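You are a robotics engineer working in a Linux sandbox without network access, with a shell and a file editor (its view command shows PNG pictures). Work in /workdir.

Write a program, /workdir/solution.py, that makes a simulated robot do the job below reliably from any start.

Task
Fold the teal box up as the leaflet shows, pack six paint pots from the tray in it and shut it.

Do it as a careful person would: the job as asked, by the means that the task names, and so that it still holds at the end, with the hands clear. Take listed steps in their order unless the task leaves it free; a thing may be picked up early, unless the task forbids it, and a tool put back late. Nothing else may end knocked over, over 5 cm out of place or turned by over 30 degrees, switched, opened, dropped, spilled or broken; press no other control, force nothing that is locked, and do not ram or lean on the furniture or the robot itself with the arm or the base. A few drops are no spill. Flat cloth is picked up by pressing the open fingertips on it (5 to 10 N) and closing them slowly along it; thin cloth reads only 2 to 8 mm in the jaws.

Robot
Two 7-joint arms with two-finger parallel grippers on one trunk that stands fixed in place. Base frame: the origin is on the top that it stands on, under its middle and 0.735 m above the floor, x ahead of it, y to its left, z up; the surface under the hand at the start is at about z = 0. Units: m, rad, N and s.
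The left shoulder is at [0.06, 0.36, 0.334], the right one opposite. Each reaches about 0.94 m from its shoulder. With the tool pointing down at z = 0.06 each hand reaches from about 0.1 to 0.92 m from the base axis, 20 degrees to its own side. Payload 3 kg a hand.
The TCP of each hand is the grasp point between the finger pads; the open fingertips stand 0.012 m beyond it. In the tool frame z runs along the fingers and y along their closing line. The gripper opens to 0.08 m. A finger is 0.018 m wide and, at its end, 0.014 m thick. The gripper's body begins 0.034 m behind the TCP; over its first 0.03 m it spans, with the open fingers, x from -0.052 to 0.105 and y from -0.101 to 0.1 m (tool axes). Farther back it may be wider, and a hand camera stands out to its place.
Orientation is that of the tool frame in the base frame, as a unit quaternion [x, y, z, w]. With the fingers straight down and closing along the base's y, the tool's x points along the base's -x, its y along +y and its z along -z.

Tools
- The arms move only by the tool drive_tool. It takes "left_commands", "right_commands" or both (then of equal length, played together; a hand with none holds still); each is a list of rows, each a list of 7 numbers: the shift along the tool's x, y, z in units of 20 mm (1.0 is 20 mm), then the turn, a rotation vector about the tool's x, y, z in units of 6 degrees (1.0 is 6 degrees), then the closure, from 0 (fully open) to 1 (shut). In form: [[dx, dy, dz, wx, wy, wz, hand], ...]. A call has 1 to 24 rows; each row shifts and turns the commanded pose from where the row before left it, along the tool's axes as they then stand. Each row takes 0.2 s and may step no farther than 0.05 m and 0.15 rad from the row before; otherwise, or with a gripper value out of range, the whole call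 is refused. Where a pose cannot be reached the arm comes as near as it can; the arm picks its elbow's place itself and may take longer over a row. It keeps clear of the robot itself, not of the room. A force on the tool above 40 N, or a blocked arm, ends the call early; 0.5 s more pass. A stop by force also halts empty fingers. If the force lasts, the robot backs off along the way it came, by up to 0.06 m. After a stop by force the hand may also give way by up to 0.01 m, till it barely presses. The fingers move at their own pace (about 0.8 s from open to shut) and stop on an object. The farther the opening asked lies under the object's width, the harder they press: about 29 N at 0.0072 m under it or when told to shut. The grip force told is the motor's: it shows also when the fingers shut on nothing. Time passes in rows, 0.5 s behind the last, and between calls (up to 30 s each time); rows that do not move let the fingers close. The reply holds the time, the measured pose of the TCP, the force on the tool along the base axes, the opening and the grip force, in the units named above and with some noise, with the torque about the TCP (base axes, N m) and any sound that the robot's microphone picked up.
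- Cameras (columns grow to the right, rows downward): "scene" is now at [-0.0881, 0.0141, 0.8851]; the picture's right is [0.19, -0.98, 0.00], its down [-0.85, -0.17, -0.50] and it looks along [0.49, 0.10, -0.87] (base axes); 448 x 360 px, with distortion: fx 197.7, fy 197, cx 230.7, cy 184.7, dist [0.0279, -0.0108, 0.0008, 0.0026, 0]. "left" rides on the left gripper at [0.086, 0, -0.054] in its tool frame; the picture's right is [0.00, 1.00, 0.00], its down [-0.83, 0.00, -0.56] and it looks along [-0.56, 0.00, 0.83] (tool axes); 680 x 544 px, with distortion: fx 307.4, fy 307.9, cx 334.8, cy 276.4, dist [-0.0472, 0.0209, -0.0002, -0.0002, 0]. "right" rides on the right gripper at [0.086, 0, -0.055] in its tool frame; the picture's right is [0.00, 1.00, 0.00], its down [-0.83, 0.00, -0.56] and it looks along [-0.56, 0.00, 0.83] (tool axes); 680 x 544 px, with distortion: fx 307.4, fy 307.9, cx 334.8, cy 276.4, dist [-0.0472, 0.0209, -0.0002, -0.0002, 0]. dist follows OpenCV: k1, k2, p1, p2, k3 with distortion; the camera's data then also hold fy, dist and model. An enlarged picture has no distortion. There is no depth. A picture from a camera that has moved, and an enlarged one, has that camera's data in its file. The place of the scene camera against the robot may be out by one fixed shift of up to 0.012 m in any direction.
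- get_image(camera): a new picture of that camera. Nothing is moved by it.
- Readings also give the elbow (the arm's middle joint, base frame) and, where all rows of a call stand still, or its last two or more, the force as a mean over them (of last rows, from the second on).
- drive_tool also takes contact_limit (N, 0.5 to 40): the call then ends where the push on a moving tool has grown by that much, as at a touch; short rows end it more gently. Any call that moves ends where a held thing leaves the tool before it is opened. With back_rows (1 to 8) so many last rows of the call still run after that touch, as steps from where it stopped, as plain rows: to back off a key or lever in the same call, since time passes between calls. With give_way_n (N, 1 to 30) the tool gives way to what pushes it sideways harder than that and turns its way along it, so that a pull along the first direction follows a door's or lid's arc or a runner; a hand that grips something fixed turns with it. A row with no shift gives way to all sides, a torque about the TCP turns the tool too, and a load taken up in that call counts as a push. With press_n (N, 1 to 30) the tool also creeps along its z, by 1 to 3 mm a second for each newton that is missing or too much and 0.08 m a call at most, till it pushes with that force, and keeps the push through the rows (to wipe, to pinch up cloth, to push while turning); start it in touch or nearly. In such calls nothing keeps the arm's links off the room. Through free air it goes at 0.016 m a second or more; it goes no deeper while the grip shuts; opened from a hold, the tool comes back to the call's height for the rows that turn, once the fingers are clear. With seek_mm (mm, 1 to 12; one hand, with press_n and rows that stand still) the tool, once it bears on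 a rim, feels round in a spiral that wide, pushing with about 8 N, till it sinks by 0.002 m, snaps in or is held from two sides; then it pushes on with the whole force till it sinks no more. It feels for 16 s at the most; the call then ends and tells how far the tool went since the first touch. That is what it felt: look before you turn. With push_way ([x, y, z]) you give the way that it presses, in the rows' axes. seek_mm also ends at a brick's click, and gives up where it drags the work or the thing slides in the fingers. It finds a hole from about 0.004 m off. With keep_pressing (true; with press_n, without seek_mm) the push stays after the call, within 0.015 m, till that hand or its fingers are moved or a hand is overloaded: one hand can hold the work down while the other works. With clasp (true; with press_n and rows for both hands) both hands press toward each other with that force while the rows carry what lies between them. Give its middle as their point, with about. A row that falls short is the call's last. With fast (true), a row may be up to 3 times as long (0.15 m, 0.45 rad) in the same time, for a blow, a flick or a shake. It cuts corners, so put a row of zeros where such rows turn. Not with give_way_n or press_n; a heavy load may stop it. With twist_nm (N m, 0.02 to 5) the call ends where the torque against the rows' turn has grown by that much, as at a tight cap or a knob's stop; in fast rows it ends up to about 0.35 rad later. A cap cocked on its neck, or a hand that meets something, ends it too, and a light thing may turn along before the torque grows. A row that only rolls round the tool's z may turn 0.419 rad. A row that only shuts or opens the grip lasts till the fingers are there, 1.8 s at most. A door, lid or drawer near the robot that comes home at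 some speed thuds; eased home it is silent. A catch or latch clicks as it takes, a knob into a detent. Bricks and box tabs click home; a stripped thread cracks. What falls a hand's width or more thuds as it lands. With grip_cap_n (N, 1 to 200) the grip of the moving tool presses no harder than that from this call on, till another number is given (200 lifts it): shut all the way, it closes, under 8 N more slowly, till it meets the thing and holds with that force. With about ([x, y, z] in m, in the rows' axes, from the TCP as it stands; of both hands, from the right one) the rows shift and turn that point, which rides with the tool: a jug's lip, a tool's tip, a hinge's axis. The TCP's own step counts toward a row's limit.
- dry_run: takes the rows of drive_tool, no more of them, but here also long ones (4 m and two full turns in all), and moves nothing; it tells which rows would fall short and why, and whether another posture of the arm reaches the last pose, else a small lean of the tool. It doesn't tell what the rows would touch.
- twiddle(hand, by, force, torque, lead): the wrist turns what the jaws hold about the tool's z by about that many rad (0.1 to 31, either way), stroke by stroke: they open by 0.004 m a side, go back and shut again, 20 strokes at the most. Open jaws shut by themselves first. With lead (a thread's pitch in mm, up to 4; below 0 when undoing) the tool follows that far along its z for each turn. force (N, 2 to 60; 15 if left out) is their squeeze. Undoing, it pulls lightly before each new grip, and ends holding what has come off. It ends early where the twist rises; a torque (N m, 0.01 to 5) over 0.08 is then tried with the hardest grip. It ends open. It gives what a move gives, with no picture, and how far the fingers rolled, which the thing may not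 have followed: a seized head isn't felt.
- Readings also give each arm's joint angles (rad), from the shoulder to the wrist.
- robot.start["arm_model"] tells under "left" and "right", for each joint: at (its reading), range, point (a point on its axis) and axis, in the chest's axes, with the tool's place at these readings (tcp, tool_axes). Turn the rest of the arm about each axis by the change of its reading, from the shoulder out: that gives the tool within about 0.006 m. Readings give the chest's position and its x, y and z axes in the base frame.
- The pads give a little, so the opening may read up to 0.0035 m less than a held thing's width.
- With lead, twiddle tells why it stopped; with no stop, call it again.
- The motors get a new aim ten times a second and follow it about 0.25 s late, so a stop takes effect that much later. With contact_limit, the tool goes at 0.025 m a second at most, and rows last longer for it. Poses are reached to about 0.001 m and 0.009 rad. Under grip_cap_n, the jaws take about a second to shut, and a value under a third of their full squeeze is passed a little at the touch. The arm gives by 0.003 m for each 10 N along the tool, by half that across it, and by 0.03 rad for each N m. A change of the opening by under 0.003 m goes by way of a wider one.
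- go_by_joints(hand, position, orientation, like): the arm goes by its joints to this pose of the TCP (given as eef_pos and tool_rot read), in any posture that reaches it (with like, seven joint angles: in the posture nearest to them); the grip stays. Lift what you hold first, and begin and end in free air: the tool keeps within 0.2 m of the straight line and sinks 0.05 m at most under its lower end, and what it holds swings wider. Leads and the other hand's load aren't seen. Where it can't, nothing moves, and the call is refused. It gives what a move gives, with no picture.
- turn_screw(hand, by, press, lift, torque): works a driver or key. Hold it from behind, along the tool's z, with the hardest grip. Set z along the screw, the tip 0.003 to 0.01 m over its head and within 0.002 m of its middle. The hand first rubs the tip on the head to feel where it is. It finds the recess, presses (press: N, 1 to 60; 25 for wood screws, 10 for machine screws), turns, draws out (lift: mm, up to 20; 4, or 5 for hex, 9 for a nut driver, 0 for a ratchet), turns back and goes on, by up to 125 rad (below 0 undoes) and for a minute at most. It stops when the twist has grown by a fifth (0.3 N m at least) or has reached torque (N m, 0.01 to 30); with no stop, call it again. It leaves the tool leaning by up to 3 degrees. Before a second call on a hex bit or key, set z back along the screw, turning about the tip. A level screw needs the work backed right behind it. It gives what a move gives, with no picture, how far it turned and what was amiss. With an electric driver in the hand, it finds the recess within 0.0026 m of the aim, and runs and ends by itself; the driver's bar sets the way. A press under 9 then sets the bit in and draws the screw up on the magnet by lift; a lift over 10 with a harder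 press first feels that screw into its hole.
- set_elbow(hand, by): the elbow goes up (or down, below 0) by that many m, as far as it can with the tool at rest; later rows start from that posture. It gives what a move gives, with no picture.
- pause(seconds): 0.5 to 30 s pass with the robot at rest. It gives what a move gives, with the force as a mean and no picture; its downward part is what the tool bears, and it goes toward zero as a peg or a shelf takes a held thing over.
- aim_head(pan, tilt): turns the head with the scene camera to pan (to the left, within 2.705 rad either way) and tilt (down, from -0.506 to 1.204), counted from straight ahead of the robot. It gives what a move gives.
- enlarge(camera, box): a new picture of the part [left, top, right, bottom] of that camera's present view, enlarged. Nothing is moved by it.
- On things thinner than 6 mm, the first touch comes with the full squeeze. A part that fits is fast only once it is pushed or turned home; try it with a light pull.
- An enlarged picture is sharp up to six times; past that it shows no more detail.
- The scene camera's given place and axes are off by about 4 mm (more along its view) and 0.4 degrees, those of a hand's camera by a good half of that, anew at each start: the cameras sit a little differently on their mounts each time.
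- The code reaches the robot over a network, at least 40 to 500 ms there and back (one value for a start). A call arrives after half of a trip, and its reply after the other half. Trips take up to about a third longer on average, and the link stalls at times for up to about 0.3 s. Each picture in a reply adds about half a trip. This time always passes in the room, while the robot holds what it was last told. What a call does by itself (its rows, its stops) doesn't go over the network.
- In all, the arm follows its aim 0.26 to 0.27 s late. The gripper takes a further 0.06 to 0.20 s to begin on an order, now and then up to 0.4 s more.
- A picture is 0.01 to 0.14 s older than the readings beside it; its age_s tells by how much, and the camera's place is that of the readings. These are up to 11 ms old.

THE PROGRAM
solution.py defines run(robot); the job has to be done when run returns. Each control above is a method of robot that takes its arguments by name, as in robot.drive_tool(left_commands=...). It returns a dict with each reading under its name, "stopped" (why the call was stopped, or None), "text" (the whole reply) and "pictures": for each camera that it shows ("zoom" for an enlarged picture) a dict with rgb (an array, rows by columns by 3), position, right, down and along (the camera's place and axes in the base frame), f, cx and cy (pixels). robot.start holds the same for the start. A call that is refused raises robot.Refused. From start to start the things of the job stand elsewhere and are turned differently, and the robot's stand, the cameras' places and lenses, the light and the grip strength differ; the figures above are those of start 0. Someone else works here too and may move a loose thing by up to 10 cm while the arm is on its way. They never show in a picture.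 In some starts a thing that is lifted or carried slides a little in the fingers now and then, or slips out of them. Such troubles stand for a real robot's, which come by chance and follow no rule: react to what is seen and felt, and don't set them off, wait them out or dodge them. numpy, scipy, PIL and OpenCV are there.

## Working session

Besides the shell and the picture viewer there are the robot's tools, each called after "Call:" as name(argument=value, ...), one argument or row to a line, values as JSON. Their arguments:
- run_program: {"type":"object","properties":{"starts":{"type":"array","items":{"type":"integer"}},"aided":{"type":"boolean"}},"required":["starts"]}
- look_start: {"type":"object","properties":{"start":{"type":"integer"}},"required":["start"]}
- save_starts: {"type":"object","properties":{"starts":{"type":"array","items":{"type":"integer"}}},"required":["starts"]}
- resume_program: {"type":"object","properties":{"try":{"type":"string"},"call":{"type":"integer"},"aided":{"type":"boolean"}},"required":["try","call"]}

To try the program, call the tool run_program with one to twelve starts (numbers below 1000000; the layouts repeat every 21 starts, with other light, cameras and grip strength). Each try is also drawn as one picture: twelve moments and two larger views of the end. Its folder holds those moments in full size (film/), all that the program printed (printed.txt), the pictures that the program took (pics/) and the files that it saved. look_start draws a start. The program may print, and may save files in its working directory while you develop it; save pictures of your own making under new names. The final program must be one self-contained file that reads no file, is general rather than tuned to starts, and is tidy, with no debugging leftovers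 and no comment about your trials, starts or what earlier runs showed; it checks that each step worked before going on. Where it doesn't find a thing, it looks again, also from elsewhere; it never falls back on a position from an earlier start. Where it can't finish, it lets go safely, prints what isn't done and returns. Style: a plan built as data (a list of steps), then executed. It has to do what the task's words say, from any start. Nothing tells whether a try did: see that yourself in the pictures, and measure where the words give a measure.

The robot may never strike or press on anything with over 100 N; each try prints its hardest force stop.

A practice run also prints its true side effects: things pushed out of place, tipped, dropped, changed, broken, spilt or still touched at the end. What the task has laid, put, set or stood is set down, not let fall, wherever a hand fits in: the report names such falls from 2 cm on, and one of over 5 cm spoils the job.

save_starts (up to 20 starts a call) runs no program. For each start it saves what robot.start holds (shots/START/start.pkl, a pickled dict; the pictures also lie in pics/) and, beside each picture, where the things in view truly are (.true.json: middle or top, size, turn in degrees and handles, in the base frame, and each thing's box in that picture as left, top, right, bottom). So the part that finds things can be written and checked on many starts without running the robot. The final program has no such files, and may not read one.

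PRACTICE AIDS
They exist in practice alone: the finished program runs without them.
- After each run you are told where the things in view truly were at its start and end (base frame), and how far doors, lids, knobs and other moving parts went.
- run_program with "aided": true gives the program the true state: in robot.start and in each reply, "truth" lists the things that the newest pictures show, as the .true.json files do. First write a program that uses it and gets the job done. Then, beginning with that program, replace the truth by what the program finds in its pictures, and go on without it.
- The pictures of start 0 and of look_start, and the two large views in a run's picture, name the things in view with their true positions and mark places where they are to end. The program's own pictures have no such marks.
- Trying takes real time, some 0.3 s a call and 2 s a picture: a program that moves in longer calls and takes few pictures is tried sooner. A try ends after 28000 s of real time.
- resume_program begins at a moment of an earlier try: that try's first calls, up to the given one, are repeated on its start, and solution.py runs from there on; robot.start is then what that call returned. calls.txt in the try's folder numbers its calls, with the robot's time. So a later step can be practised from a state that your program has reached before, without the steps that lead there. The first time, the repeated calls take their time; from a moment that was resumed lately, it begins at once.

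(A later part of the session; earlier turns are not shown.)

View /workdir/my/m.jpg

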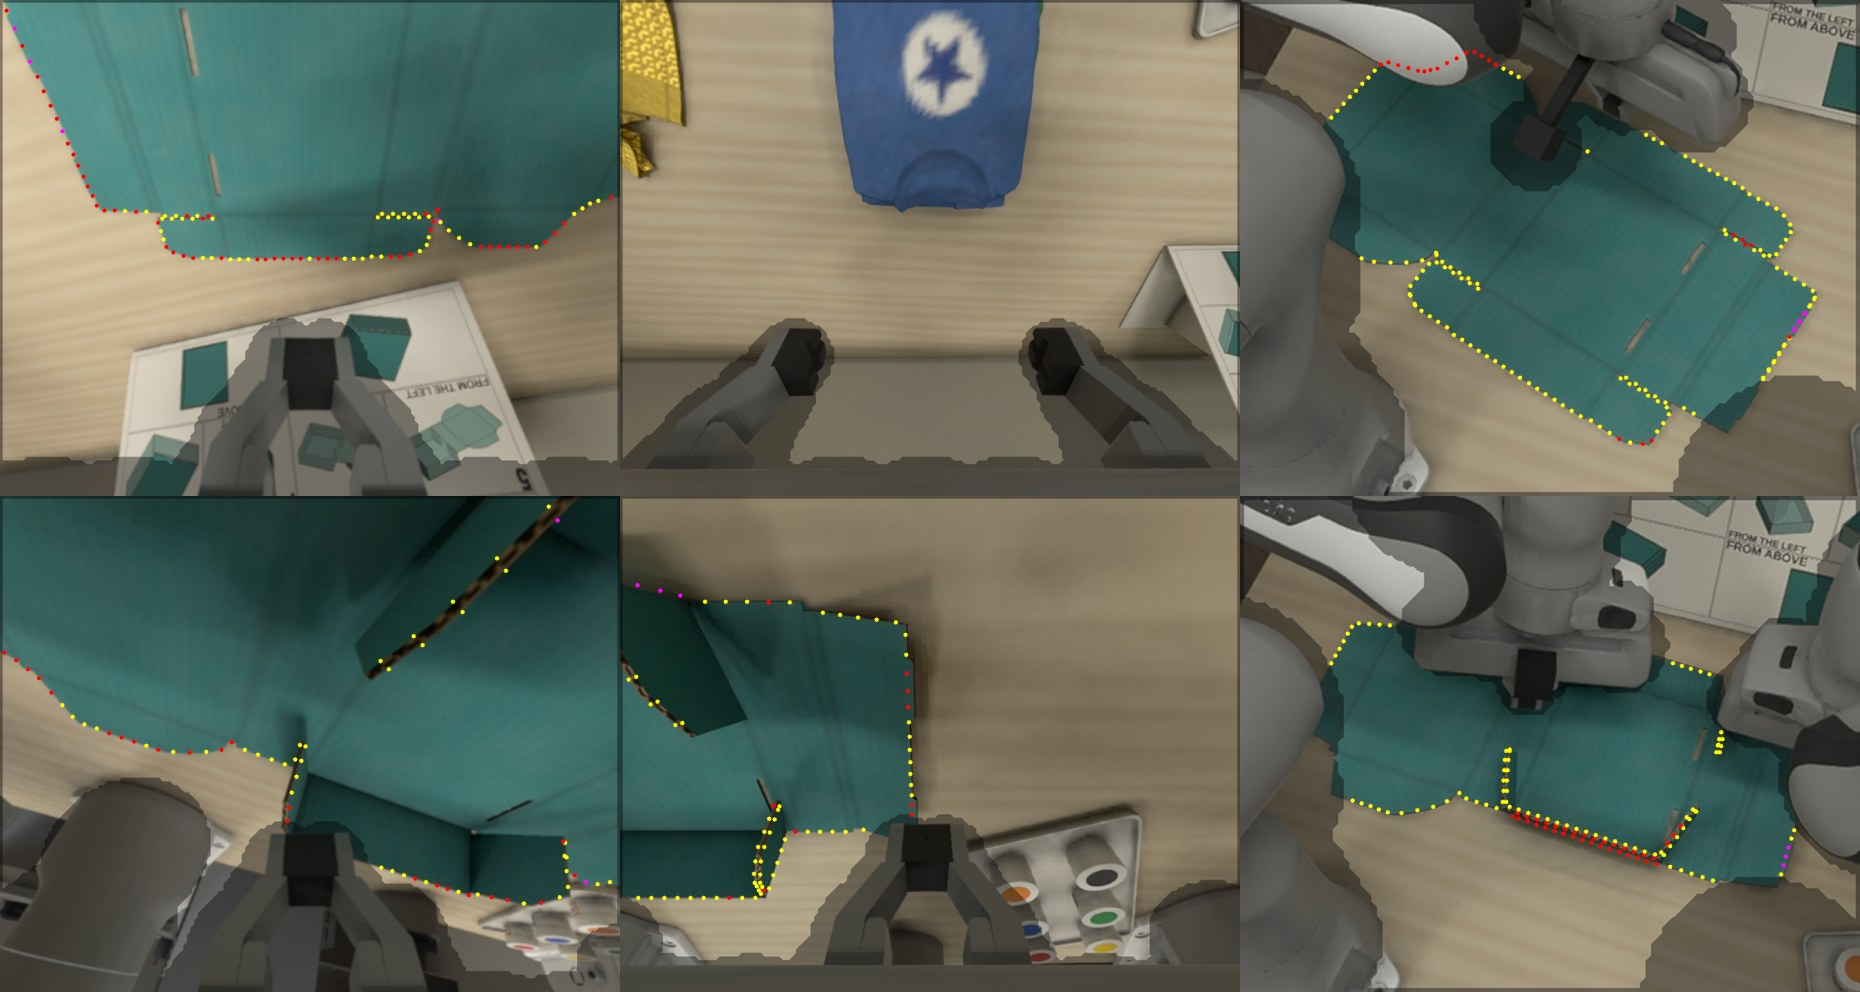

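```bash
cd /workdir && wc -l src/* dev/*.py && cat src/10_util.py src/20_arm.py
```

```text
    65 src/10_util.py
   147 src/20_arm.py
   197 src/30_box.py
   208 src/40_vision.py
   128 src/50_rig.py
   224 src/60_planner.py
   345 src/70_moves.py
   372 src/80_job.py
    31 src/90_plan.py
     1 dev/all.py
    20 dev/base.py
    40 dev/e1.py
    23 dev/e10.py
    27 dev/e2.py
    12 dev/e3.py
    29 dev/e4.py
    17 dev/e5.py
    17 dev/e6.py
    25 dev/e7.py
    32 dev/e8.py
    11 dev/e9.py
     9 dev/ed.py
    41 dev/env.py
     3 dev/full.py
   110 dev/harness.py
    21 dev/kin.py
    90 dev/lib1.py
    16 dev/mk.py
    61 dev/mock.py
    11 dev/mont.py
    13 dev/t1.py
    17 dev/t10.py
    12 dev/t11.py
     8 dev/t12.py
     9 dev/t13.py
    20 dev/t14.py
    18 dev/t15.py
    10 dev/t16.py
     3 dev/t17.py
    29 dev/t18.py
     8 dev/t19.py
    16 dev/t2.py
    13 dev/t20.py
    23 dev/t3.py
    15 dev/t4.py
    24 dev/t5.py
    18 dev/t6.py
    13 dev/t7.py
    12 dev/t8.py
    12 dev/t9.py
     6 dev/truthroom.py
    23 dev/v1.py
    13 dev/vt.py
    16 dev/x.py
    10 dev/x_shut.py
  2694 total
"""Fold the teal mailer box, pack the six paint pots in it and shut it.

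One hand holds the card down while the other folds it. The job is the list PLAN at the end of this file.
Each step offers many ways of doing it, a planner picks one that both arms can reach, and the result is
checked before the next step begins. Lengths in the box's or the tool's own frame are mm, all others m.
"""
import itertools
import re
from collections import namedtuple

import cv2
import numpy as np
from scipy import linalg, ndimage, optimize, spatial
from scipy.sparse import csgraph
from scipy.spatial.transform import Rotation

MM = 0.001
X, Y, UP = np.eye(3)
HANDS = ("left", "right")
OTHER = {"left": "right", "right": "left"}


class Failed(Exception):
    """A step did not have the result it should have."""


def unit(v):
    v = np.asarray(v, float)
    return v / np.linalg.norm(v, axis=-1, keepdims=True)


def length(v):
    return np.sqrt(np.einsum("...i,...i", v, v))


def turn(axis, degrees):
    """Rotation matrix about a unit axis; a stack of them for an array of angles."""
    K = np.array([[0, -axis[2], axis[1]], [axis[2], 0, -axis[0]], [-axis[1], axis[0], 0]])
    angle = np.radians(np.asarray(degrees, float))[..., None, None]
    return np.eye(3) + np.sin(angle) * K + (1 - np.cos(angle)) * (K @ K)


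def heading(degrees):
    return turn(UP, degrees) @ X


def bearing(v):
    return np.degrees(np.arctan2(v[1], v[0]))


def wrap(degrees):
    return (degrees + 180) % 360 - 180


def pointing_down(closing, lean=(0, 0, 0)):
    """Tool axes with the closing line on the given bearing and the wrist leaning by a vector of degrees."""
    y = heading(closing)
    tilt = Rotation.from_rotvec(np.cross(UP, lean), degrees=True).as_matrix()
    return tilt @ np.column_stack([np.cross(y, -UP), y, -UP])


def block_distance(points, low, high):
    """Signed distance from points to an axis-parallel block."""
    out = np.maximum(low - points, points - high)
    return length(np.maximum(out, 0)) + np.minimum(np.maximum(np.maximum(out[..., 0], out[..., 1]), out[..., 2]), 0)


# ---------------------------------------------------------------- shape and kinematics of the arms

TIP, FINGER_WIDTH, FINGER_THICKNESS, WIDE_OPEN = 12.3, 18, 14, 80
HAND_BLOCKS = np.array([                    # opposite corners in the tool frame
    [(-19, -101, -50), (19, 101, -34)], [(-28, -102, -100), (28, 102, -50)], [(-52, -18, -80), (-26, 18, -43)],
    [(73, -22, -84), (111, 22, -46)], [(0, -15, -110), (100, 15, -76)], [(-42, -42, -300), (42, 42, -100)]], float)
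HAND_BALLS = np.array(                      # centre and radius in the tool frame
    [[0, y, -67, 33] for y in (-74, -37, 0, 37, 74)]
    + [[-33, 0, -62, 25], [92, 0, -65, 27], [58, 0, -90, 20], [0, -60, -128, 30], [0, 70, -105, 20],
       [0, 0, -125, 46], [0, 0, -165, 47], [0, 0, -207, 49], [0, 0, -250, 49]]) * MM
FINGER_BALLS = [(7, 5, 13), (10, -8, 14), (14, -20, 16), (15, -32, 18)]       # outward from the pad, along the tool, radius


def finger_blocks(gap):
    pad = gap / 2
    one = np.array([[(-9, pad, -5), (9, pad + 14, TIP)], [(-10, pad, -15), (10, pad + 19, -5)],
                    [(-10, pad, -34), (10, pad + 25, -15)]])
    return np.sort(np.concatenate([one, one * (1, -1, 1)]), axis=1)


def corners(blocks):
    return np.array([c for low, high in blocks for c in itertools.product(*zip(low, high))])


def fingertip(R, way, gap=0, side=None):
    """The point of the fingertips (or of one side's) that lies farthest along a direction, from the TCP."""
    points = np.array([(sx * x, sy * (gap / 2 + y), z) for x, z in ((6.5, TIP), (9, TIP - 2.5)) for sx in (-1, 1)
                       for y in (0, FINGER_THICKNESS) for sy in ((side,) if side else (-1, 1))]) @ R.T
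    reach = points @ way
    return points[reach > reach.max() - 0.1].mean(0)


def angle_about(axis, u, v):
    return np.arctan2(np.cross(u, v) @ axis, np.sum(u * v, -1) - (u @ axis) * (v @ axis))


def angles_about(outer, inner, u, v, sign):
    """Angles about two axes at right angles that take u to v."""
    along_outer, along_inner = v @ outer, u @ inner
    rest = np.sum(v * v, -1) - along_outer ** 2 - along_inner ** 2
    across = sign * np.sqrt(np.where(rest < 0, np.nan, rest))
    between = sum(a[..., None] * b for a, b in
                  ((along_outer, outer), (along_inner, inner), (across, np.cross(outer, inner))))
    return angle_about(outer, between, v), angle_about(inner, u, between)


def apply(R, v):
    return (R @ v[..., None])[..., 0]


def inverse(R):
    return np.swapaxes(R, -1, -2)


class Arm:
    """Kinematics of one arm for whole batches of joint angles, and its shape as a set of balls."""

    def __init__(self, model, chest):
        self.at = np.array(model["at"])
        self.low, self.high = np.array(model["range"]).T
        self.points = np.array(model["point"]) + chest
        self.axes = unit(model["axis"])
        self.tcp = np.array(model["tcp"]) + chest
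        self.tool = np.array(model["tool_axes"]).T
        shoulder, _, upper, elbow, wrist = self.points[:5]
        up = unit(upper - shoulder)
        fore = self.axes[4] * np.sign(self.axes[4] @ (wrist - elbow))
        knuckle = self.tcp - 0.207 * self.tool[:, 2]
        balls = [(0, shoulder + s * self.axes[1], 0.066) for s in (-0.065, 0, 0.065)]
        balls += [(0, shoulder + s * self.axes[1] - 0.07 * UP, 0.064) for s in (-0.04, 0.04)]
        balls += [(1, shoulder + s * self.axes[1] + 0.07 * up, 0.064) for s in (-0.04, 0.04)]
        balls += [(2, shoulder + s * up, 0.062) for s in (0.13, 0.19, 0.25)]
        balls += [(3, elbow + s * self.axes[3], 0.062) for s in (-0.055, 0, 0.055)]
        balls += [(4, wrist - s * fore, 0.06) for s in (0.32, 0.27, 0.22)]
        balls += [(4, wrist - s * fore + o * self.axes[5], r) for s, o, r in
                  ((0.17, 0.04, 0.045), (0.125, 0.075, 0.035), (0.075, 0.085, 0.037), (0, 0.075, 0.055), (0, 0, 0.055))]
        balls += [(5, (wrist + knuckle) / 2, 0.05)]
        balls += [(6, self.tcp + self.tool @ b[:3], b[3]) for b in HAND_BALLS]
        self.link, self.centre, self.radius = (np.array(column) for column in zip(*balls))

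    def joint(self, i, radians):
        return turn(self.axes[i], np.degrees(radians))

    def links(self, q):
        """Rotation and shift of each link against the reference posture."""
        R, t = np.broadcast_to(np.eye(3), (len(q), 3, 3)), np.zeros((len(q), 3))
        links = []
        for i, point in enumerate(self.points):
            fixed = R @ point + t
            R = R @ self.joint(i, q[:, i] - self.at[i])
            t = fixed - R @ point
            links.append((R, t))
        return links

    def tool_pose(self, q):
        R, t = self.links(q)[6]
        return R @ self.tcp + t, R @ self.tool

    def balls(self, q):
        return np.concatenate([inverse(R @ self.centre[self.link == i].T) + t[:, None]
                               for i, (R, t) in enumerate(self.links(q))], axis=1)

    def slack(self, q):
        return np.minimum(q - self.low, self.high - q).min(-1)

    def postures(self, p, R, rolls=40):
        """Joint angles that reach each tool pose, over the last joint's whole range, and their poses' numbers."""
        shoulder, elbow, wrist, knuckle = self.points[[0, 3, 4, 6]]
        pose, q7, flip, side = (g.ravel() for g in np.meshgrid(
            np.arange(len(p)), np.linspace(self.low[6] + 0.1, self.high[6] - 0.1, rolls) - self.at[6],
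            (-1, 1), (-1, 1), indexing="ij"))
        R7 = (R @ self.tool.T)[pose]
        R6 = R7 @ self.joint(6, -q7)
        reach = p[pose] + R7 @ (knuckle - self.tcp) + R6 @ (wrist - knuckle) - shoulder
        a, b = wrist - elbow, shoulder - elbow
        cosine = (a @ a + b @ b - np.sum(reach * reach, 1)) / (2 * length(a) * length(b))
        q4 = angle_about(self.axes[3], a, b) - np.arccos(np.where(abs(cosine) > 1, np.nan, cosine))
        R4 = self.joint(3, q4)
        q5, q6 = angles_about(*self.axes[4:6], apply(inverse(R6), -reach), inverse(R4) @ b - a, flip)
        R3 = R6 @ inverse(R4 @ self.joint(4, q5) @ self.joint(5, q6))
        q1, q2 = angles_about(*self.axes[:2], np.broadcast_to(self.axes[2], reach.shape), R3 @ self.axes[2], side)
        q3 = angle_about(self.axes[2], self.axes[1], inverse(self.joint(0, q1) @ self.joint(1, q2)) @ R3 @ self.axes[1])
        middle = (self.low + self.high) / 2
        q = (np.column_stack([q1, q2, q3, q4, q5, q6, q7]) + self.at - middle + np.pi) % (2 * np.pi) - np.pi + middle
        good = self.slack(q) > 0
        return q[good], pose[good]

    def follow(self, q, p, R):
        """Where the joints end when the tool goes straight to a pose with the least joint motion; nan if it cannot."""
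        q, busy = q.copy(), np.flatnonzero(np.isfinite(q[:, 0]))
        for _ in range(16):
            links = self.links(q[busy])
            tcp, tool = links[6][0] @ self.tcp + links[6][1], links[6][0] @ self.tool
            miss = np.hstack([p[busy] - tcp, np.cross(tool, R[busy], axis=1).sum(2) / 2])
            size = np.maximum(length(miss[:, :3]) / 0.05, length(miss[:, 3:]) / 0.25)
            axes = np.stack([turned @ axis for (turned, _), axis in zip(links, self.axes)], 1)
            levers = np.stack([tcp - turned @ point - t for (turned, t), point in zip(links, self.points)], 1)
            JT = np.concatenate([np.cross(axes, levers), axes], axis=2)
            wanted = (miss / np.maximum(size, 1)[:, None])[..., None]
            q[busy] += (JT @ np.linalg.solve(inverse(JT) @ JT + 1e-4 * np.eye(6), wanted))[..., 0]
            busy = busy[size > 0.1]
            if not len(busy):
                break
        q[busy] = np.nan
        return q
```

```bash
cd /workdir && cat src/30_box.py src/40_vision.py
```

```text
# ---------------------------------------------------------------- the box and the things around it
# Box frame: origin under the middle of the base, x to the right side, y toward the lid.

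CARD = 3.2
INSIDE = np.array([82.4, 68.4])             # half the room between the folded walls
RIM_Y, RIM_HEIGHT = -73.3, 54.5             # top of the folded front wall
POTS, POT_RADIUS, POT_HEIGHT, TRAY_FLOOR = 6, 19, 27, 4
TRAY_SIZE = np.array([0.22, 0.15, 0.012])
LEAFLET_SIZE, LEAFLET_SLANT = np.array([0.42, 0.193, 0.265]), 0.14
TABLE_LEFT = 0.5                            # beyond this y the card may overhang the table
PLACE_SCALE = np.array([1, 1, 0.003])       # makes a turn of the box comparable with a shift

Panel = namedtuple("Panel", "parent hinge out reach outline")


def cut_blank():
    """The panels as they lie flat: the middle of each hinge, the way out to the free edge and the outline."""
    panels = {}

    def add(name, parent, hinge, out, outline):
        outline = np.array([(*corner, CARD / 2) for corner in outline])
        hinge, out = np.array([*hinge, CARD / 2]), np.array([*out, 0.0])
        panels[name] = Panel(parent, hinge, out, ((outline - hinge) @ out).max(), outline)

    def across(name, parent, out, half):
        add(name, parent, (0, half[0][1]), (0, out), half + [(-x, y) for x, y in half[::-1]])

    across("base", None, 1, [(84, -76.5), (84, 76.5)])
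    across("front wall", "base", -1, [(84, -76.5), (84, -127.5)])
    across("wall top", "front wall", -1, [(84, -127.5), (82, -134)])
    across("inner wall", "wall top", -1, [(80, -134), (77.5, -182)])
    across("back wall", "base", 1, [(83.5, 76.5), (83.5, 127.5)])
    across("lid", "back wall", 1, [(79.5, 127.5), (79.5, 270.5)])
    across("lid flap", "lid", 1, [(73, 270.5), (62, 312.5)])
    wing = [(79.5, 133), (88, 135), (97, 142), (107, 156), (114, 167), (121.5, 182), (121.5, 247), (79.5, 263)]
    ear = [(87, 73.2), (87, 131), (123, 131), (132.5, 112), (132.5, 73.2)]
    for side, sx in (("left", -1), ("right", 1)):
        add(f"{side} side", "base", (84 * sx, 0), (sx, 0),
            [(sx * x, y) for x, y in ((84, -73.2), (134.5, -73.2), (134.5, 73.2), (84, 73.2))])
        add(f"{side} lid wing", "lid", (79.5 * sx, 214.5), (sx, 0), [(sx * x, y) for x, y in wing])
        for end, sy in (("front", -1), ("back", 1)):
            add(f"{side} {end} ear", f"{side} side", (84 * sx, 73.2 * sy), (0, sy), [(sx * x, sy * y) for x, y in ear])
    return panels


PANELS = cut_blank()


def along_outline(outline, spacing):
    return np.concatenate([np.linspace(a, b, int(np.ceil(length(b - a) / spacing)), endpoint=False)
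                           for a, b in zip(outline, np.roll(outline, -1, 0))])


def cover(outline):
    middle = outline.mean(0)
    return np.concatenate([along_outline(middle + (outline - middle) * scale, spacing)
                           for scale, spacing in ((1, 8), (0.6, 15), (0.25, 20))])


PANEL_POINTS = {name: cover(panel.outline) for name, panel in PANELS.items()}

# A tool pose to pass. If it names the states that the box may then be in, the planner checks it.
Way = namedtuple("Way", "p R gap speed folds", defaults=(0, 0.12, None))


class Box:
    """Where the box lies and how far each crease is folded, in degrees."""

    def __init__(self, x, y, yaw, folds=None):
        self.place = np.array([x, y, yaw], float)
        self.origin, self.axes = np.array([x, y, 0.0]), turn(UP, yaw)
        self.folds = dict(folds or {})

    def moved(self, place):
        return Box(*place, self.folds)

    def folded(self, folds):
        return Box(*self.place, {**self.folds, **folds})

    def world(self, points):
        return self.origin + np.asarray(points) * MM @ self.axes.T

    def local(self, points):
        return (points - self.origin) @ self.axes / MM

    def placed(self, ways):
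        return [way._replace(p=self.world(way.p), R=self.axes @ way.R) for way in ways]

    def frames(self):
        frames = {}
        for name, panel in PANELS.items():
            R, t = frames.get(panel.parent, (np.eye(3), np.zeros(3)))
            turned = R @ turn((panel.out[1], -panel.out[0], 0), self.folds.get(name, 0))
            frames[name] = turned, R @ panel.hinge + t - turned @ panel.hinge
        return frames

    def points(self):
        frames = self.frames()
        return self.world(np.concatenate([p @ frames[name][0].T + frames[name][1] for name, p in PANEL_POINTS.items()]))

    def gone(self, other):
        """How far the farthest corner of the blank has to go to lie as the other does."""
        ends = [(x, y, 0) for x in (-84, 84) for y in (-182, 312)]
        return length(self.world(ends) - other.world(ends)).max()

    def holds(self, pot):
        return (abs(self.local(pot)[:2]) < INSIDE).all()

    def raised_points(self):
        points = self.points()
        return points[points[:, 2] > 2 * CARD * MM]


def post_distance(points, x, y, radius, top):
    return np.maximum(np.hypot(points[..., 0] - x, points[..., 1] - y) - radius, points[..., 2] - top)


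def in_frame(points, place):
    return (points - (place[0], place[1], 0)) @ turn(UP, place[2])


class Room:
    """All that is to be kept clear of besides the box. Places are (x, y, yaw)."""

    def __init__(self, shoulders):
        self.shoulders = shoulders
        self.leaflet = None             # middle of its lower edge, its x along that edge and its y to its back
        self.tray = None
        self.pots = []                  # middles of their lids

    def robot_distance(self, points):
        parts = [post_distance(points, -0.015, 0, 0.03, 2), post_distance(points, 0, 0, 0.052, 0.08),
                 block_distance(points, (-0.09, -0.032, 0.06), (0.075, 0.032, 0.105))]
        for x, y, z in self.shoulders:
            parts += [post_distance(points, x, y, 0.072, z - 0.1),
                      block_distance(points, (x - 0.155, y - 0.095, -1), (x - 0.02, y + 0.095, 0.09))]
        return np.min(parts, axis=0)

    def leaflet_distance(self, points):
        if self.leaflet is None:
            return block_distance(points, (0.3, -2, -1), (2, 2, LEAFLET_SIZE[2]))
        p = in_frame(points, self.leaflet)
        width, depth, height = LEAFLET_SIZE
        return np.maximum(block_distance(p, (-width / 2, 0, -1), (width / 2, depth, height)),
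                          p @ unit((0, -height, LEAFLET_SLANT)))

    def tray_distance(self, points):
        return block_distance(in_frame(points, self.tray), -TRAY_SIZE * (0.5, 0.5, 100), TRAY_SIZE * (0.5, 0.5, 1))

    def bounds_distance(self, points):
        """The arms keep off the far wall, under its shelf and over whatever lies beyond the right arm."""
        return np.min([0.74 - points[..., 0], block_distance(points, (0.46, -2, 0.69), (2, 2, 2)),
                       block_distance(points, (0.14, -2, -1), (2, -0.33, 0.05))], axis=0)

    def distance(self, points):
        return np.min([self.robot_distance(points), self.leaflet_distance(points), self.bounds_distance(points)], axis=0)

    def card_distance(self, points, passing=False):
        """Flat card can pass under the robot's feet, though it cannot be worked on there."""
        robot = np.where(passing & (points[..., 2] < 2 * CARD * MM), 1, self.robot_distance(points))
        return np.min([robot, self.leaflet_distance(points), self.bounds_distance(points), self.tray_distance(points)], axis=0)

    def settle(self, box):
        """The nearest place at which the box has room around it."""
        def faults(change):
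            crowding = np.maximum(0.035 - self.card_distance(box.moved(box.place + change / PLACE_SCALE).points()[::3]), 0)
            return np.append(change, 2 * length(crowding))

        return box.place + optimize.least_squares(faults, np.zeros(3), x_scale=0.01, max_nfev=25).x / PLACE_SCALE

    def slide(self, box, goal, count=12):
        """Places by which the box gets to a goal on the table, on a short way that keeps off the things around."""
        points = box.local(box.points())[::3] * MM

        def places(inner):
            return np.vstack([box.place, inner.reshape(-1, 3) / PLACE_SCALE, goal])

        def faults(inner):
            all_places = places(inner)
            cloud = points @ inverse(turn(UP, all_places[:, 2])) + (all_places * (1, 1, 0))[:, None]
            crowding = length(np.maximum(0.014 - self.card_distance(cloud, passing=True), 0))
            return np.append(np.diff(all_places * PLACE_SCALE, axis=0), 2 * crowding)

        straight = np.linspace(box.place, goal, count + 1)[1:-1] * PLACE_SCALE
        return places(optimize.least_squares(faults, straight.ravel(), x_scale=0.01, max_nfev=25).x)

    def handy_spot(self, near, spare):
        """The free place for a pot on the tray that is nearest to a point."""
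        grid = np.array(list(itertools.product(np.linspace(-0.07, 0.07, 15), (-0.035, 0, 0.035), [0])))
        spots = grid @ turn(UP, self.tray[2]).T + (*self.tray[:2], (TRAY_FLOOR + POT_HEIGHT) * MM)
        return min(spots, key=lambda spot: length(spot - near) + sum(length(spot - pot) < 0.06 for pot in self.pots if pot is not spare))

    def pot_points(self, spare=None):
        rim = heading(np.arange(0, 360, 24)) * (POT_RADIUS - CARD / 2) * MM - CARD / 2 * MM * UP
        return np.concatenate([np.zeros((0, 3))] + [pot + rim for pot in self.pots if pot is not spare])


# ---------------------------------------------------------------- seeing

CAMERAS = ("scene", "left", "right")
FOLDS = list(PANELS)[1:]
MOUNT_DOUBT = np.array([(7, 7, 9, 7, 7, 7)] + [(2.3, 2.3, 3.5, 4, 4, 4)] * 2) / 1000       # shift and turn, m and rad
EDGE_DOUBT = 2.5                # pixels; generous, since neighbours on one edge err alike


class View:
    """A picture without its distortion, where its camera stood, and which pixels the robot does not hide."""

    def __init__(self, camera, picture, mount, balls):
        self.camera, self.f, self.centre = CAMERAS.index(camera), picture["f"], np.array([picture["cx"], picture["cy"]])
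        self.told = np.array(picture["position"]), np.column_stack([picture[axis] for axis in ("right", "down", "along")])
        self.correct(mount)
        rgb = np.asarray(picture["rgb"], np.float32)
        clear = np.ones(rgb.shape[:2], np.float32)
        if picture.get("dist") is not None:
            lens, plain = (np.array([[self.f, 0, self.centre[0]], [0, fy, self.centre[1]], [0, 0, 1]]) for fy in (picture["fy"], self.f))
            rgb, clear = (cv2.undistort(image, lens, np.array(picture["dist"]), None, plain) for image in (rgb, clear))
        self.rgb = rgb
        rays = self.rays(np.stack(np.meshgrid(*(np.arange(1.5, size, 4) for size in clear.shape[::-1])), -1))
        toward = balls[:, :3] - self.position
        hidden = (rays @ toward.T > np.sqrt(np.maximum(length(toward) ** 2 - balls[:, 3] ** 2, 0))).any(-1)
        clear = (clear > 0.99) & (cv2.resize(hidden.astype(np.float32), clear.shape[::-1]) < 0.5)
        self.clear = ndimage.binary_erosion(clear, iterations=3).astype(np.float32)
        red, green, blue = cv2.split(cv2.GaussianBlur(rgb, (0, 0), 0.7))
        self.greener = green - red
        self.tint = self.greener / (green + red + 12)
        self.teal = np.clip(5 * self.tint - 0.7, 0, 1) * (blue < 1.5 * green) * (blue > 0.55 * green)

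    def correct(self, mount):
        position, axes = self.told
        self.position, self.axes = position + axes @ mount[:3], axes @ Rotation.from_rotvec(mount[3:]).as_matrix()

    def pixels(self, points):
        local = (points - self.position) @ self.axes
        return self.centre + self.f * local[..., :2] / np.maximum(local[..., 2:], 1e-3)

    def rays(self, pixels):
        return unit((pixels - self.centre) / self.f @ self.axes[:, :2].T + self.axes[:, 2])


def sample(image, pixels):
    """The values of an image at a table of pixels; zero outside it."""
    return cv2.remap(image, pixels.astype(np.float32), None, cv2.INTER_LINEAR)


def best_place(layers, points, weights, middle, spread, rng):
    """The place on the table at which a weighted pattern of points gathers most from some (view, image) layers."""
    def score(places):
        cloud = points @ inverse(turn(UP, places[:, 2])) + (places * (1, 1, 0))[:, None]
        return sum(sample(image, view.pixels(cloud)) for view, image in layers) @ weights

    step = np.array([0.02, 0.02, 6])
    places = middle + spread * rng.uniform(-1, 1, (int(np.clip(4 * np.prod(spread / step), 500, 30000)), 3))
    for shrink in 0.6 ** np.arange(6):
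        places = places[np.argsort(-score(places))[:60]]
        places = np.vstack([places, np.tile(places, (8, 1)) + rng.normal(0, 0.6 * shrink * step, (480, 3))])
    return places[np.argmax(score(places))]


def slabs():
    """Each panel as the planes around it, with which of them are teal, and as points on its edges, with their directions."""
    planes, teal, edges = [], [], []
    for index, (name, panel) in enumerate(PANELS.items()):
        starts, ends = panel.outline, np.roll(panel.outline, -1, 0)
        outward = np.cross(unit(ends - starts), UP)
        outward *= np.sign(np.sum(outward * (starts - starts.mean(0)), 1))[:, None]
        creases = [other for fold, other in PANELS.items() if other.parent and name in (fold, other.parent)]
        rows = [((0, 0, 1, CARD), True), ((0, 0, -1, 0), True)]
        for a, b, normal in zip(starts, ends, outward):
            rows.append(((*normal, normal @ a), any(abs((a - c.hinge) @ c.out) + abs((b - c.hinge) @ c.out) < 1 for c in creases)))
            count = int(length(b - a) / 9)
            edges += [(index, *(a + (b - a) * (i + 0.5) / count)[:2], z, *unit(b - a)) for i in range(count) for z in (0, CARD)]
        rows += rows[:1] * (10 - len(rows))
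        planes.append([plane for plane, _ in rows])
        teal.append([painted for _, painted in rows])
    edges = np.array(edges)
    return np.array(planes), np.array(teal), edges[:, 0].astype(int), edges[:, 1:4], edges[:, 4:]


SLAB_PLANES, SLAB_TEAL, EDGE_PANEL, EDGE_POINTS, EDGE_DIRECTIONS = slabs()


def hangs_on(name, fold):
    return name is not None and (name == fold or hangs_on(PANELS[name].parent, fold))


MOVED_BY = np.array([[hangs_on(name, fold) for fold in FOLDS] for name in PANELS])

# Points of the box at which teal should end in a view, their panels and pixels, the ways out of the teal and how far off it ends.
Edges = namedtuple("Edges", "points panels pixels normals misses")


class Sighting:
    """A state of the box, compared with the borders of the teal in some views."""

    def __init__(self, box, views, reach=4):
        self.box, self.views = box, views
        R, t = (np.array(column) for column in zip(*box.frames().values()))
        self.R, self.t = box.axes @ R, box.world(t)
        self.edges = [self.match(view, reach) for view in views]
        self.panels = np.concatenate([edges.panels for edges in self.edges])
        self.met = np.exp(-(np.concatenate([edges.misses for edges in self.edges]) / 3) ** 2)
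        self.score, self.agreement = np.sum(self.met - 0.35), self.met.sum() / (len(self.met) + 10)

    def cast(self, view, pixels):
        """Which panel each pixel should show, or -1, and whether it should be teal."""
        normals = SLAB_PLANES[..., :3] @ inverse(self.R)
        ahead = SLAB_PLANES[..., 3] * MM + apply(normals, self.t - view.position)
        slope = normals.astype(np.float32) @ view.rays(pixels).T.astype(np.float32) + np.float32(1e-9)
        depth = ahead[..., None].astype(np.float32) / slope
        entries = np.where(slope < 0, depth, 0)
        entry = entries.max(1)
        entry[entry >= np.where(slope < 0, np.inf, depth).min(1)] = np.inf
        panel, each = entry.argmin(0), np.arange(len(pixels))
        hit = np.isfinite(entry[panel, each])
        return np.where(hit, panel, -1), hit & SLAB_TEAL[panel, entries[panel, :, each].argmax(1)]

    def match(self, view, reach):
        points = apply(self.R[EDGE_PANEL], EDGE_POINTS * MM) + self.t[EDGE_PANEL]
        pixels = view.pixels(points)
        normals = unit(view.pixels(points + apply(self.R[EDGE_PANEL], EDGE_DIRECTIONS * MM)) - pixels + 1e-9) @ [[0, 1], [-1, 0]]
        seen = np.flatnonzero(sample(view.clear, pixels[None])[0] > 0.99)
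        (panel, teal), (other_panel, other_teal) = (self.cast(view, pixels[seen] + side * normals[seen]) for side in (-0.4, 0.4))
        normals[seen[other_teal]] *= -1
        seen = seen[(teal != other_teal) & ((panel == EDGE_PANEL[seen]) | (other_panel == EDGE_PANEL[seen]))]
        seen = seen[self.cast(view, pixels[seen] - 3 * normals[seen])[1] & ~self.cast(view, pixels[seen] + 1.5 * normals[seen])[1]]
        steps = np.arange(-reach - 2, reach + 2.1, 0.5)
        lines = pixels[:, None] + steps[:, None] * normals[:, None]
        greener, inside, clear = (sample(image, lines)[seen] for image in (view.greener, view.teal, view.clear))
        drop = greener[:, 1:-5] - greener[:, 5:-1]
        before, peak, after = drop[:, :-2], drop[:, 1:-1], drop[:, 2:]
        ends = ((peak >= before) & (peak > after) & (peak > 0.25 * greener[:, :-8]) & (inside[:, :-8] > 0.5)
                & (inside[:, 6:-2] < 0.8) & (clear[:, 4:-4] > 0.99))
        misses = np.where(ends, steps[4:-4] + (after - before) / (4 * np.maximum(2 * peak - before - after, 1e-6)), 1000)
        misses = misses[np.arange(len(seen)), abs(misses).argmin(1)]
        return Edges(points[seen], EDGE_PANEL[seen], pixels[seen], normals[seen], misses)

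    def equations(self, tolerance):
        """The weighted misses, and how they change with the box's place, its folds and the cameras' mounts."""
        hinges = apply(self.R[1:], np.array([PANELS[name].hinge for name in FOLDS]) * MM) + self.t[1:]
        axes = apply(self.R[1:], np.cross([PANELS[name].out for name in FOLDS], UP))
        blocks = []
        for view, (points, panels, pixels, normals, misses) in zip(self.views, self.edges):
            local = (points - view.position) @ view.axes
            slope = np.column_stack([view.f * normals, np.sum((view.centre - pixels) * normals, 1)]) / local[:, 2:]
            pull = slope @ view.axes.T
            yaw = np.cross(points - self.box.origin, pull)[:, 2]
            folds = np.sum(np.cross(points[:, None] - hinges, pull[:, None]) * axes, 2) * MOVED_BY[panels]
            mounts = np.zeros((len(points), 6 * len(CAMERAS)))
            mounts[:, 6 * view.camera:6 * view.camera + 6] = -np.hstack([slope, np.cross(local, slope)])
            weight = np.maximum(1 - (misses / tolerance) ** 2, 0) / EDGE_DOUBT
            blocks.append(weight[:, None] * np.column_stack([pull[:, :2], np.radians(yaw), np.radians(folds), mounts, misses]))
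        table = np.vstack(blocks)
        return table[:, :-1], table[:, -1]


# A sighting at its best, how uncertain its place and folds are, and what is known of the mounts with it.
Fit = namedtuple("Fit", "sighting doubt mounts knowledge")


class Eyes:
    """Finds things in views, and learns from the box how each camera really sits on its mount."""

    def __init__(self, rng):
        self.rng = rng
        self.mounts, self.knowledge = np.zeros((len(CAMERAS), 6)), np.diag(MOUNT_DOUBT.ravel() ** -2)

    def fit(self, box, views, reaches=(14, 10, 7, 5, 3, 3)):
        prior = np.concatenate([box.place, [box.folds.get(name, 0) for name in FOLDS], self.mounts.ravel()])
        doubt = np.array([0.02, 0.02, 5] + [10 if name in box.folds else 0.1 for name in FOLDS])
        known, state, own = linalg.block_diag(np.diag(doubt ** -2), self.knowledge), prior, len(doubt)
        for reach in (*reaches, None):
            box = Box(*state[:3], {name: angle for name, angle in zip(FOLDS, state[3:]) if name in box.folds})
            for view in views:
                view.correct(state[own:].reshape(-1, 6)[view.camera])
            if reach:
                J, misses = Sighting(box, views, reach).equations(reach)
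                covariance = np.linalg.inv(J.T @ J + known)
                state = state + covariance @ (J.T @ misses + known @ (prior - state))
        return Fit(Sighting(box, views), np.sqrt(np.diag(covariance)[:own]), state[own:].reshape(-1, 6),
                   np.linalg.inv(covariance[own:, own:]))

    def find_box(self, box, views, spread, changed=()):
        """The best fit within a spread of places around the box. A fold that changed, or that fits badly, is tried at all angles."""
        def better(*fits):
            return max(fits, key=lambda fit: fit.sighting.score)

        fit = self.fit(box, views)
        if fit.sighting.agreement < 0.8:
            layers = [(view, cv2.GaussianBlur((view.teal - 0.5) * view.clear, (0, 0), 2)) for view in views]
            points = box.local(box.points())[::7] * MM
            place = best_place(layers, points, np.ones(len(points)), box.place, np.array(spread), self.rng)
            fit = better(fit, self.fit(box.moved(place), views))
        for index, name in enumerate(FOLDS, 1):
            found = fit.sighting
            met = found.met[found.panels == index]
            if met.sum() < 0.5 * len(met) + (5 if name in changed else -3):
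                boxes = [found.box.folded({name: angle}) for angle in range(0, 121, 4)]
                fit = better(fit, self.fit(max(boxes, key=lambda box: Sighting(box, views).score), views, (5, 3, 3)))
        return fit

    def learn(self, fit):
        self.mounts, self.knowledge = fit.mounts, fit.knowledge
```

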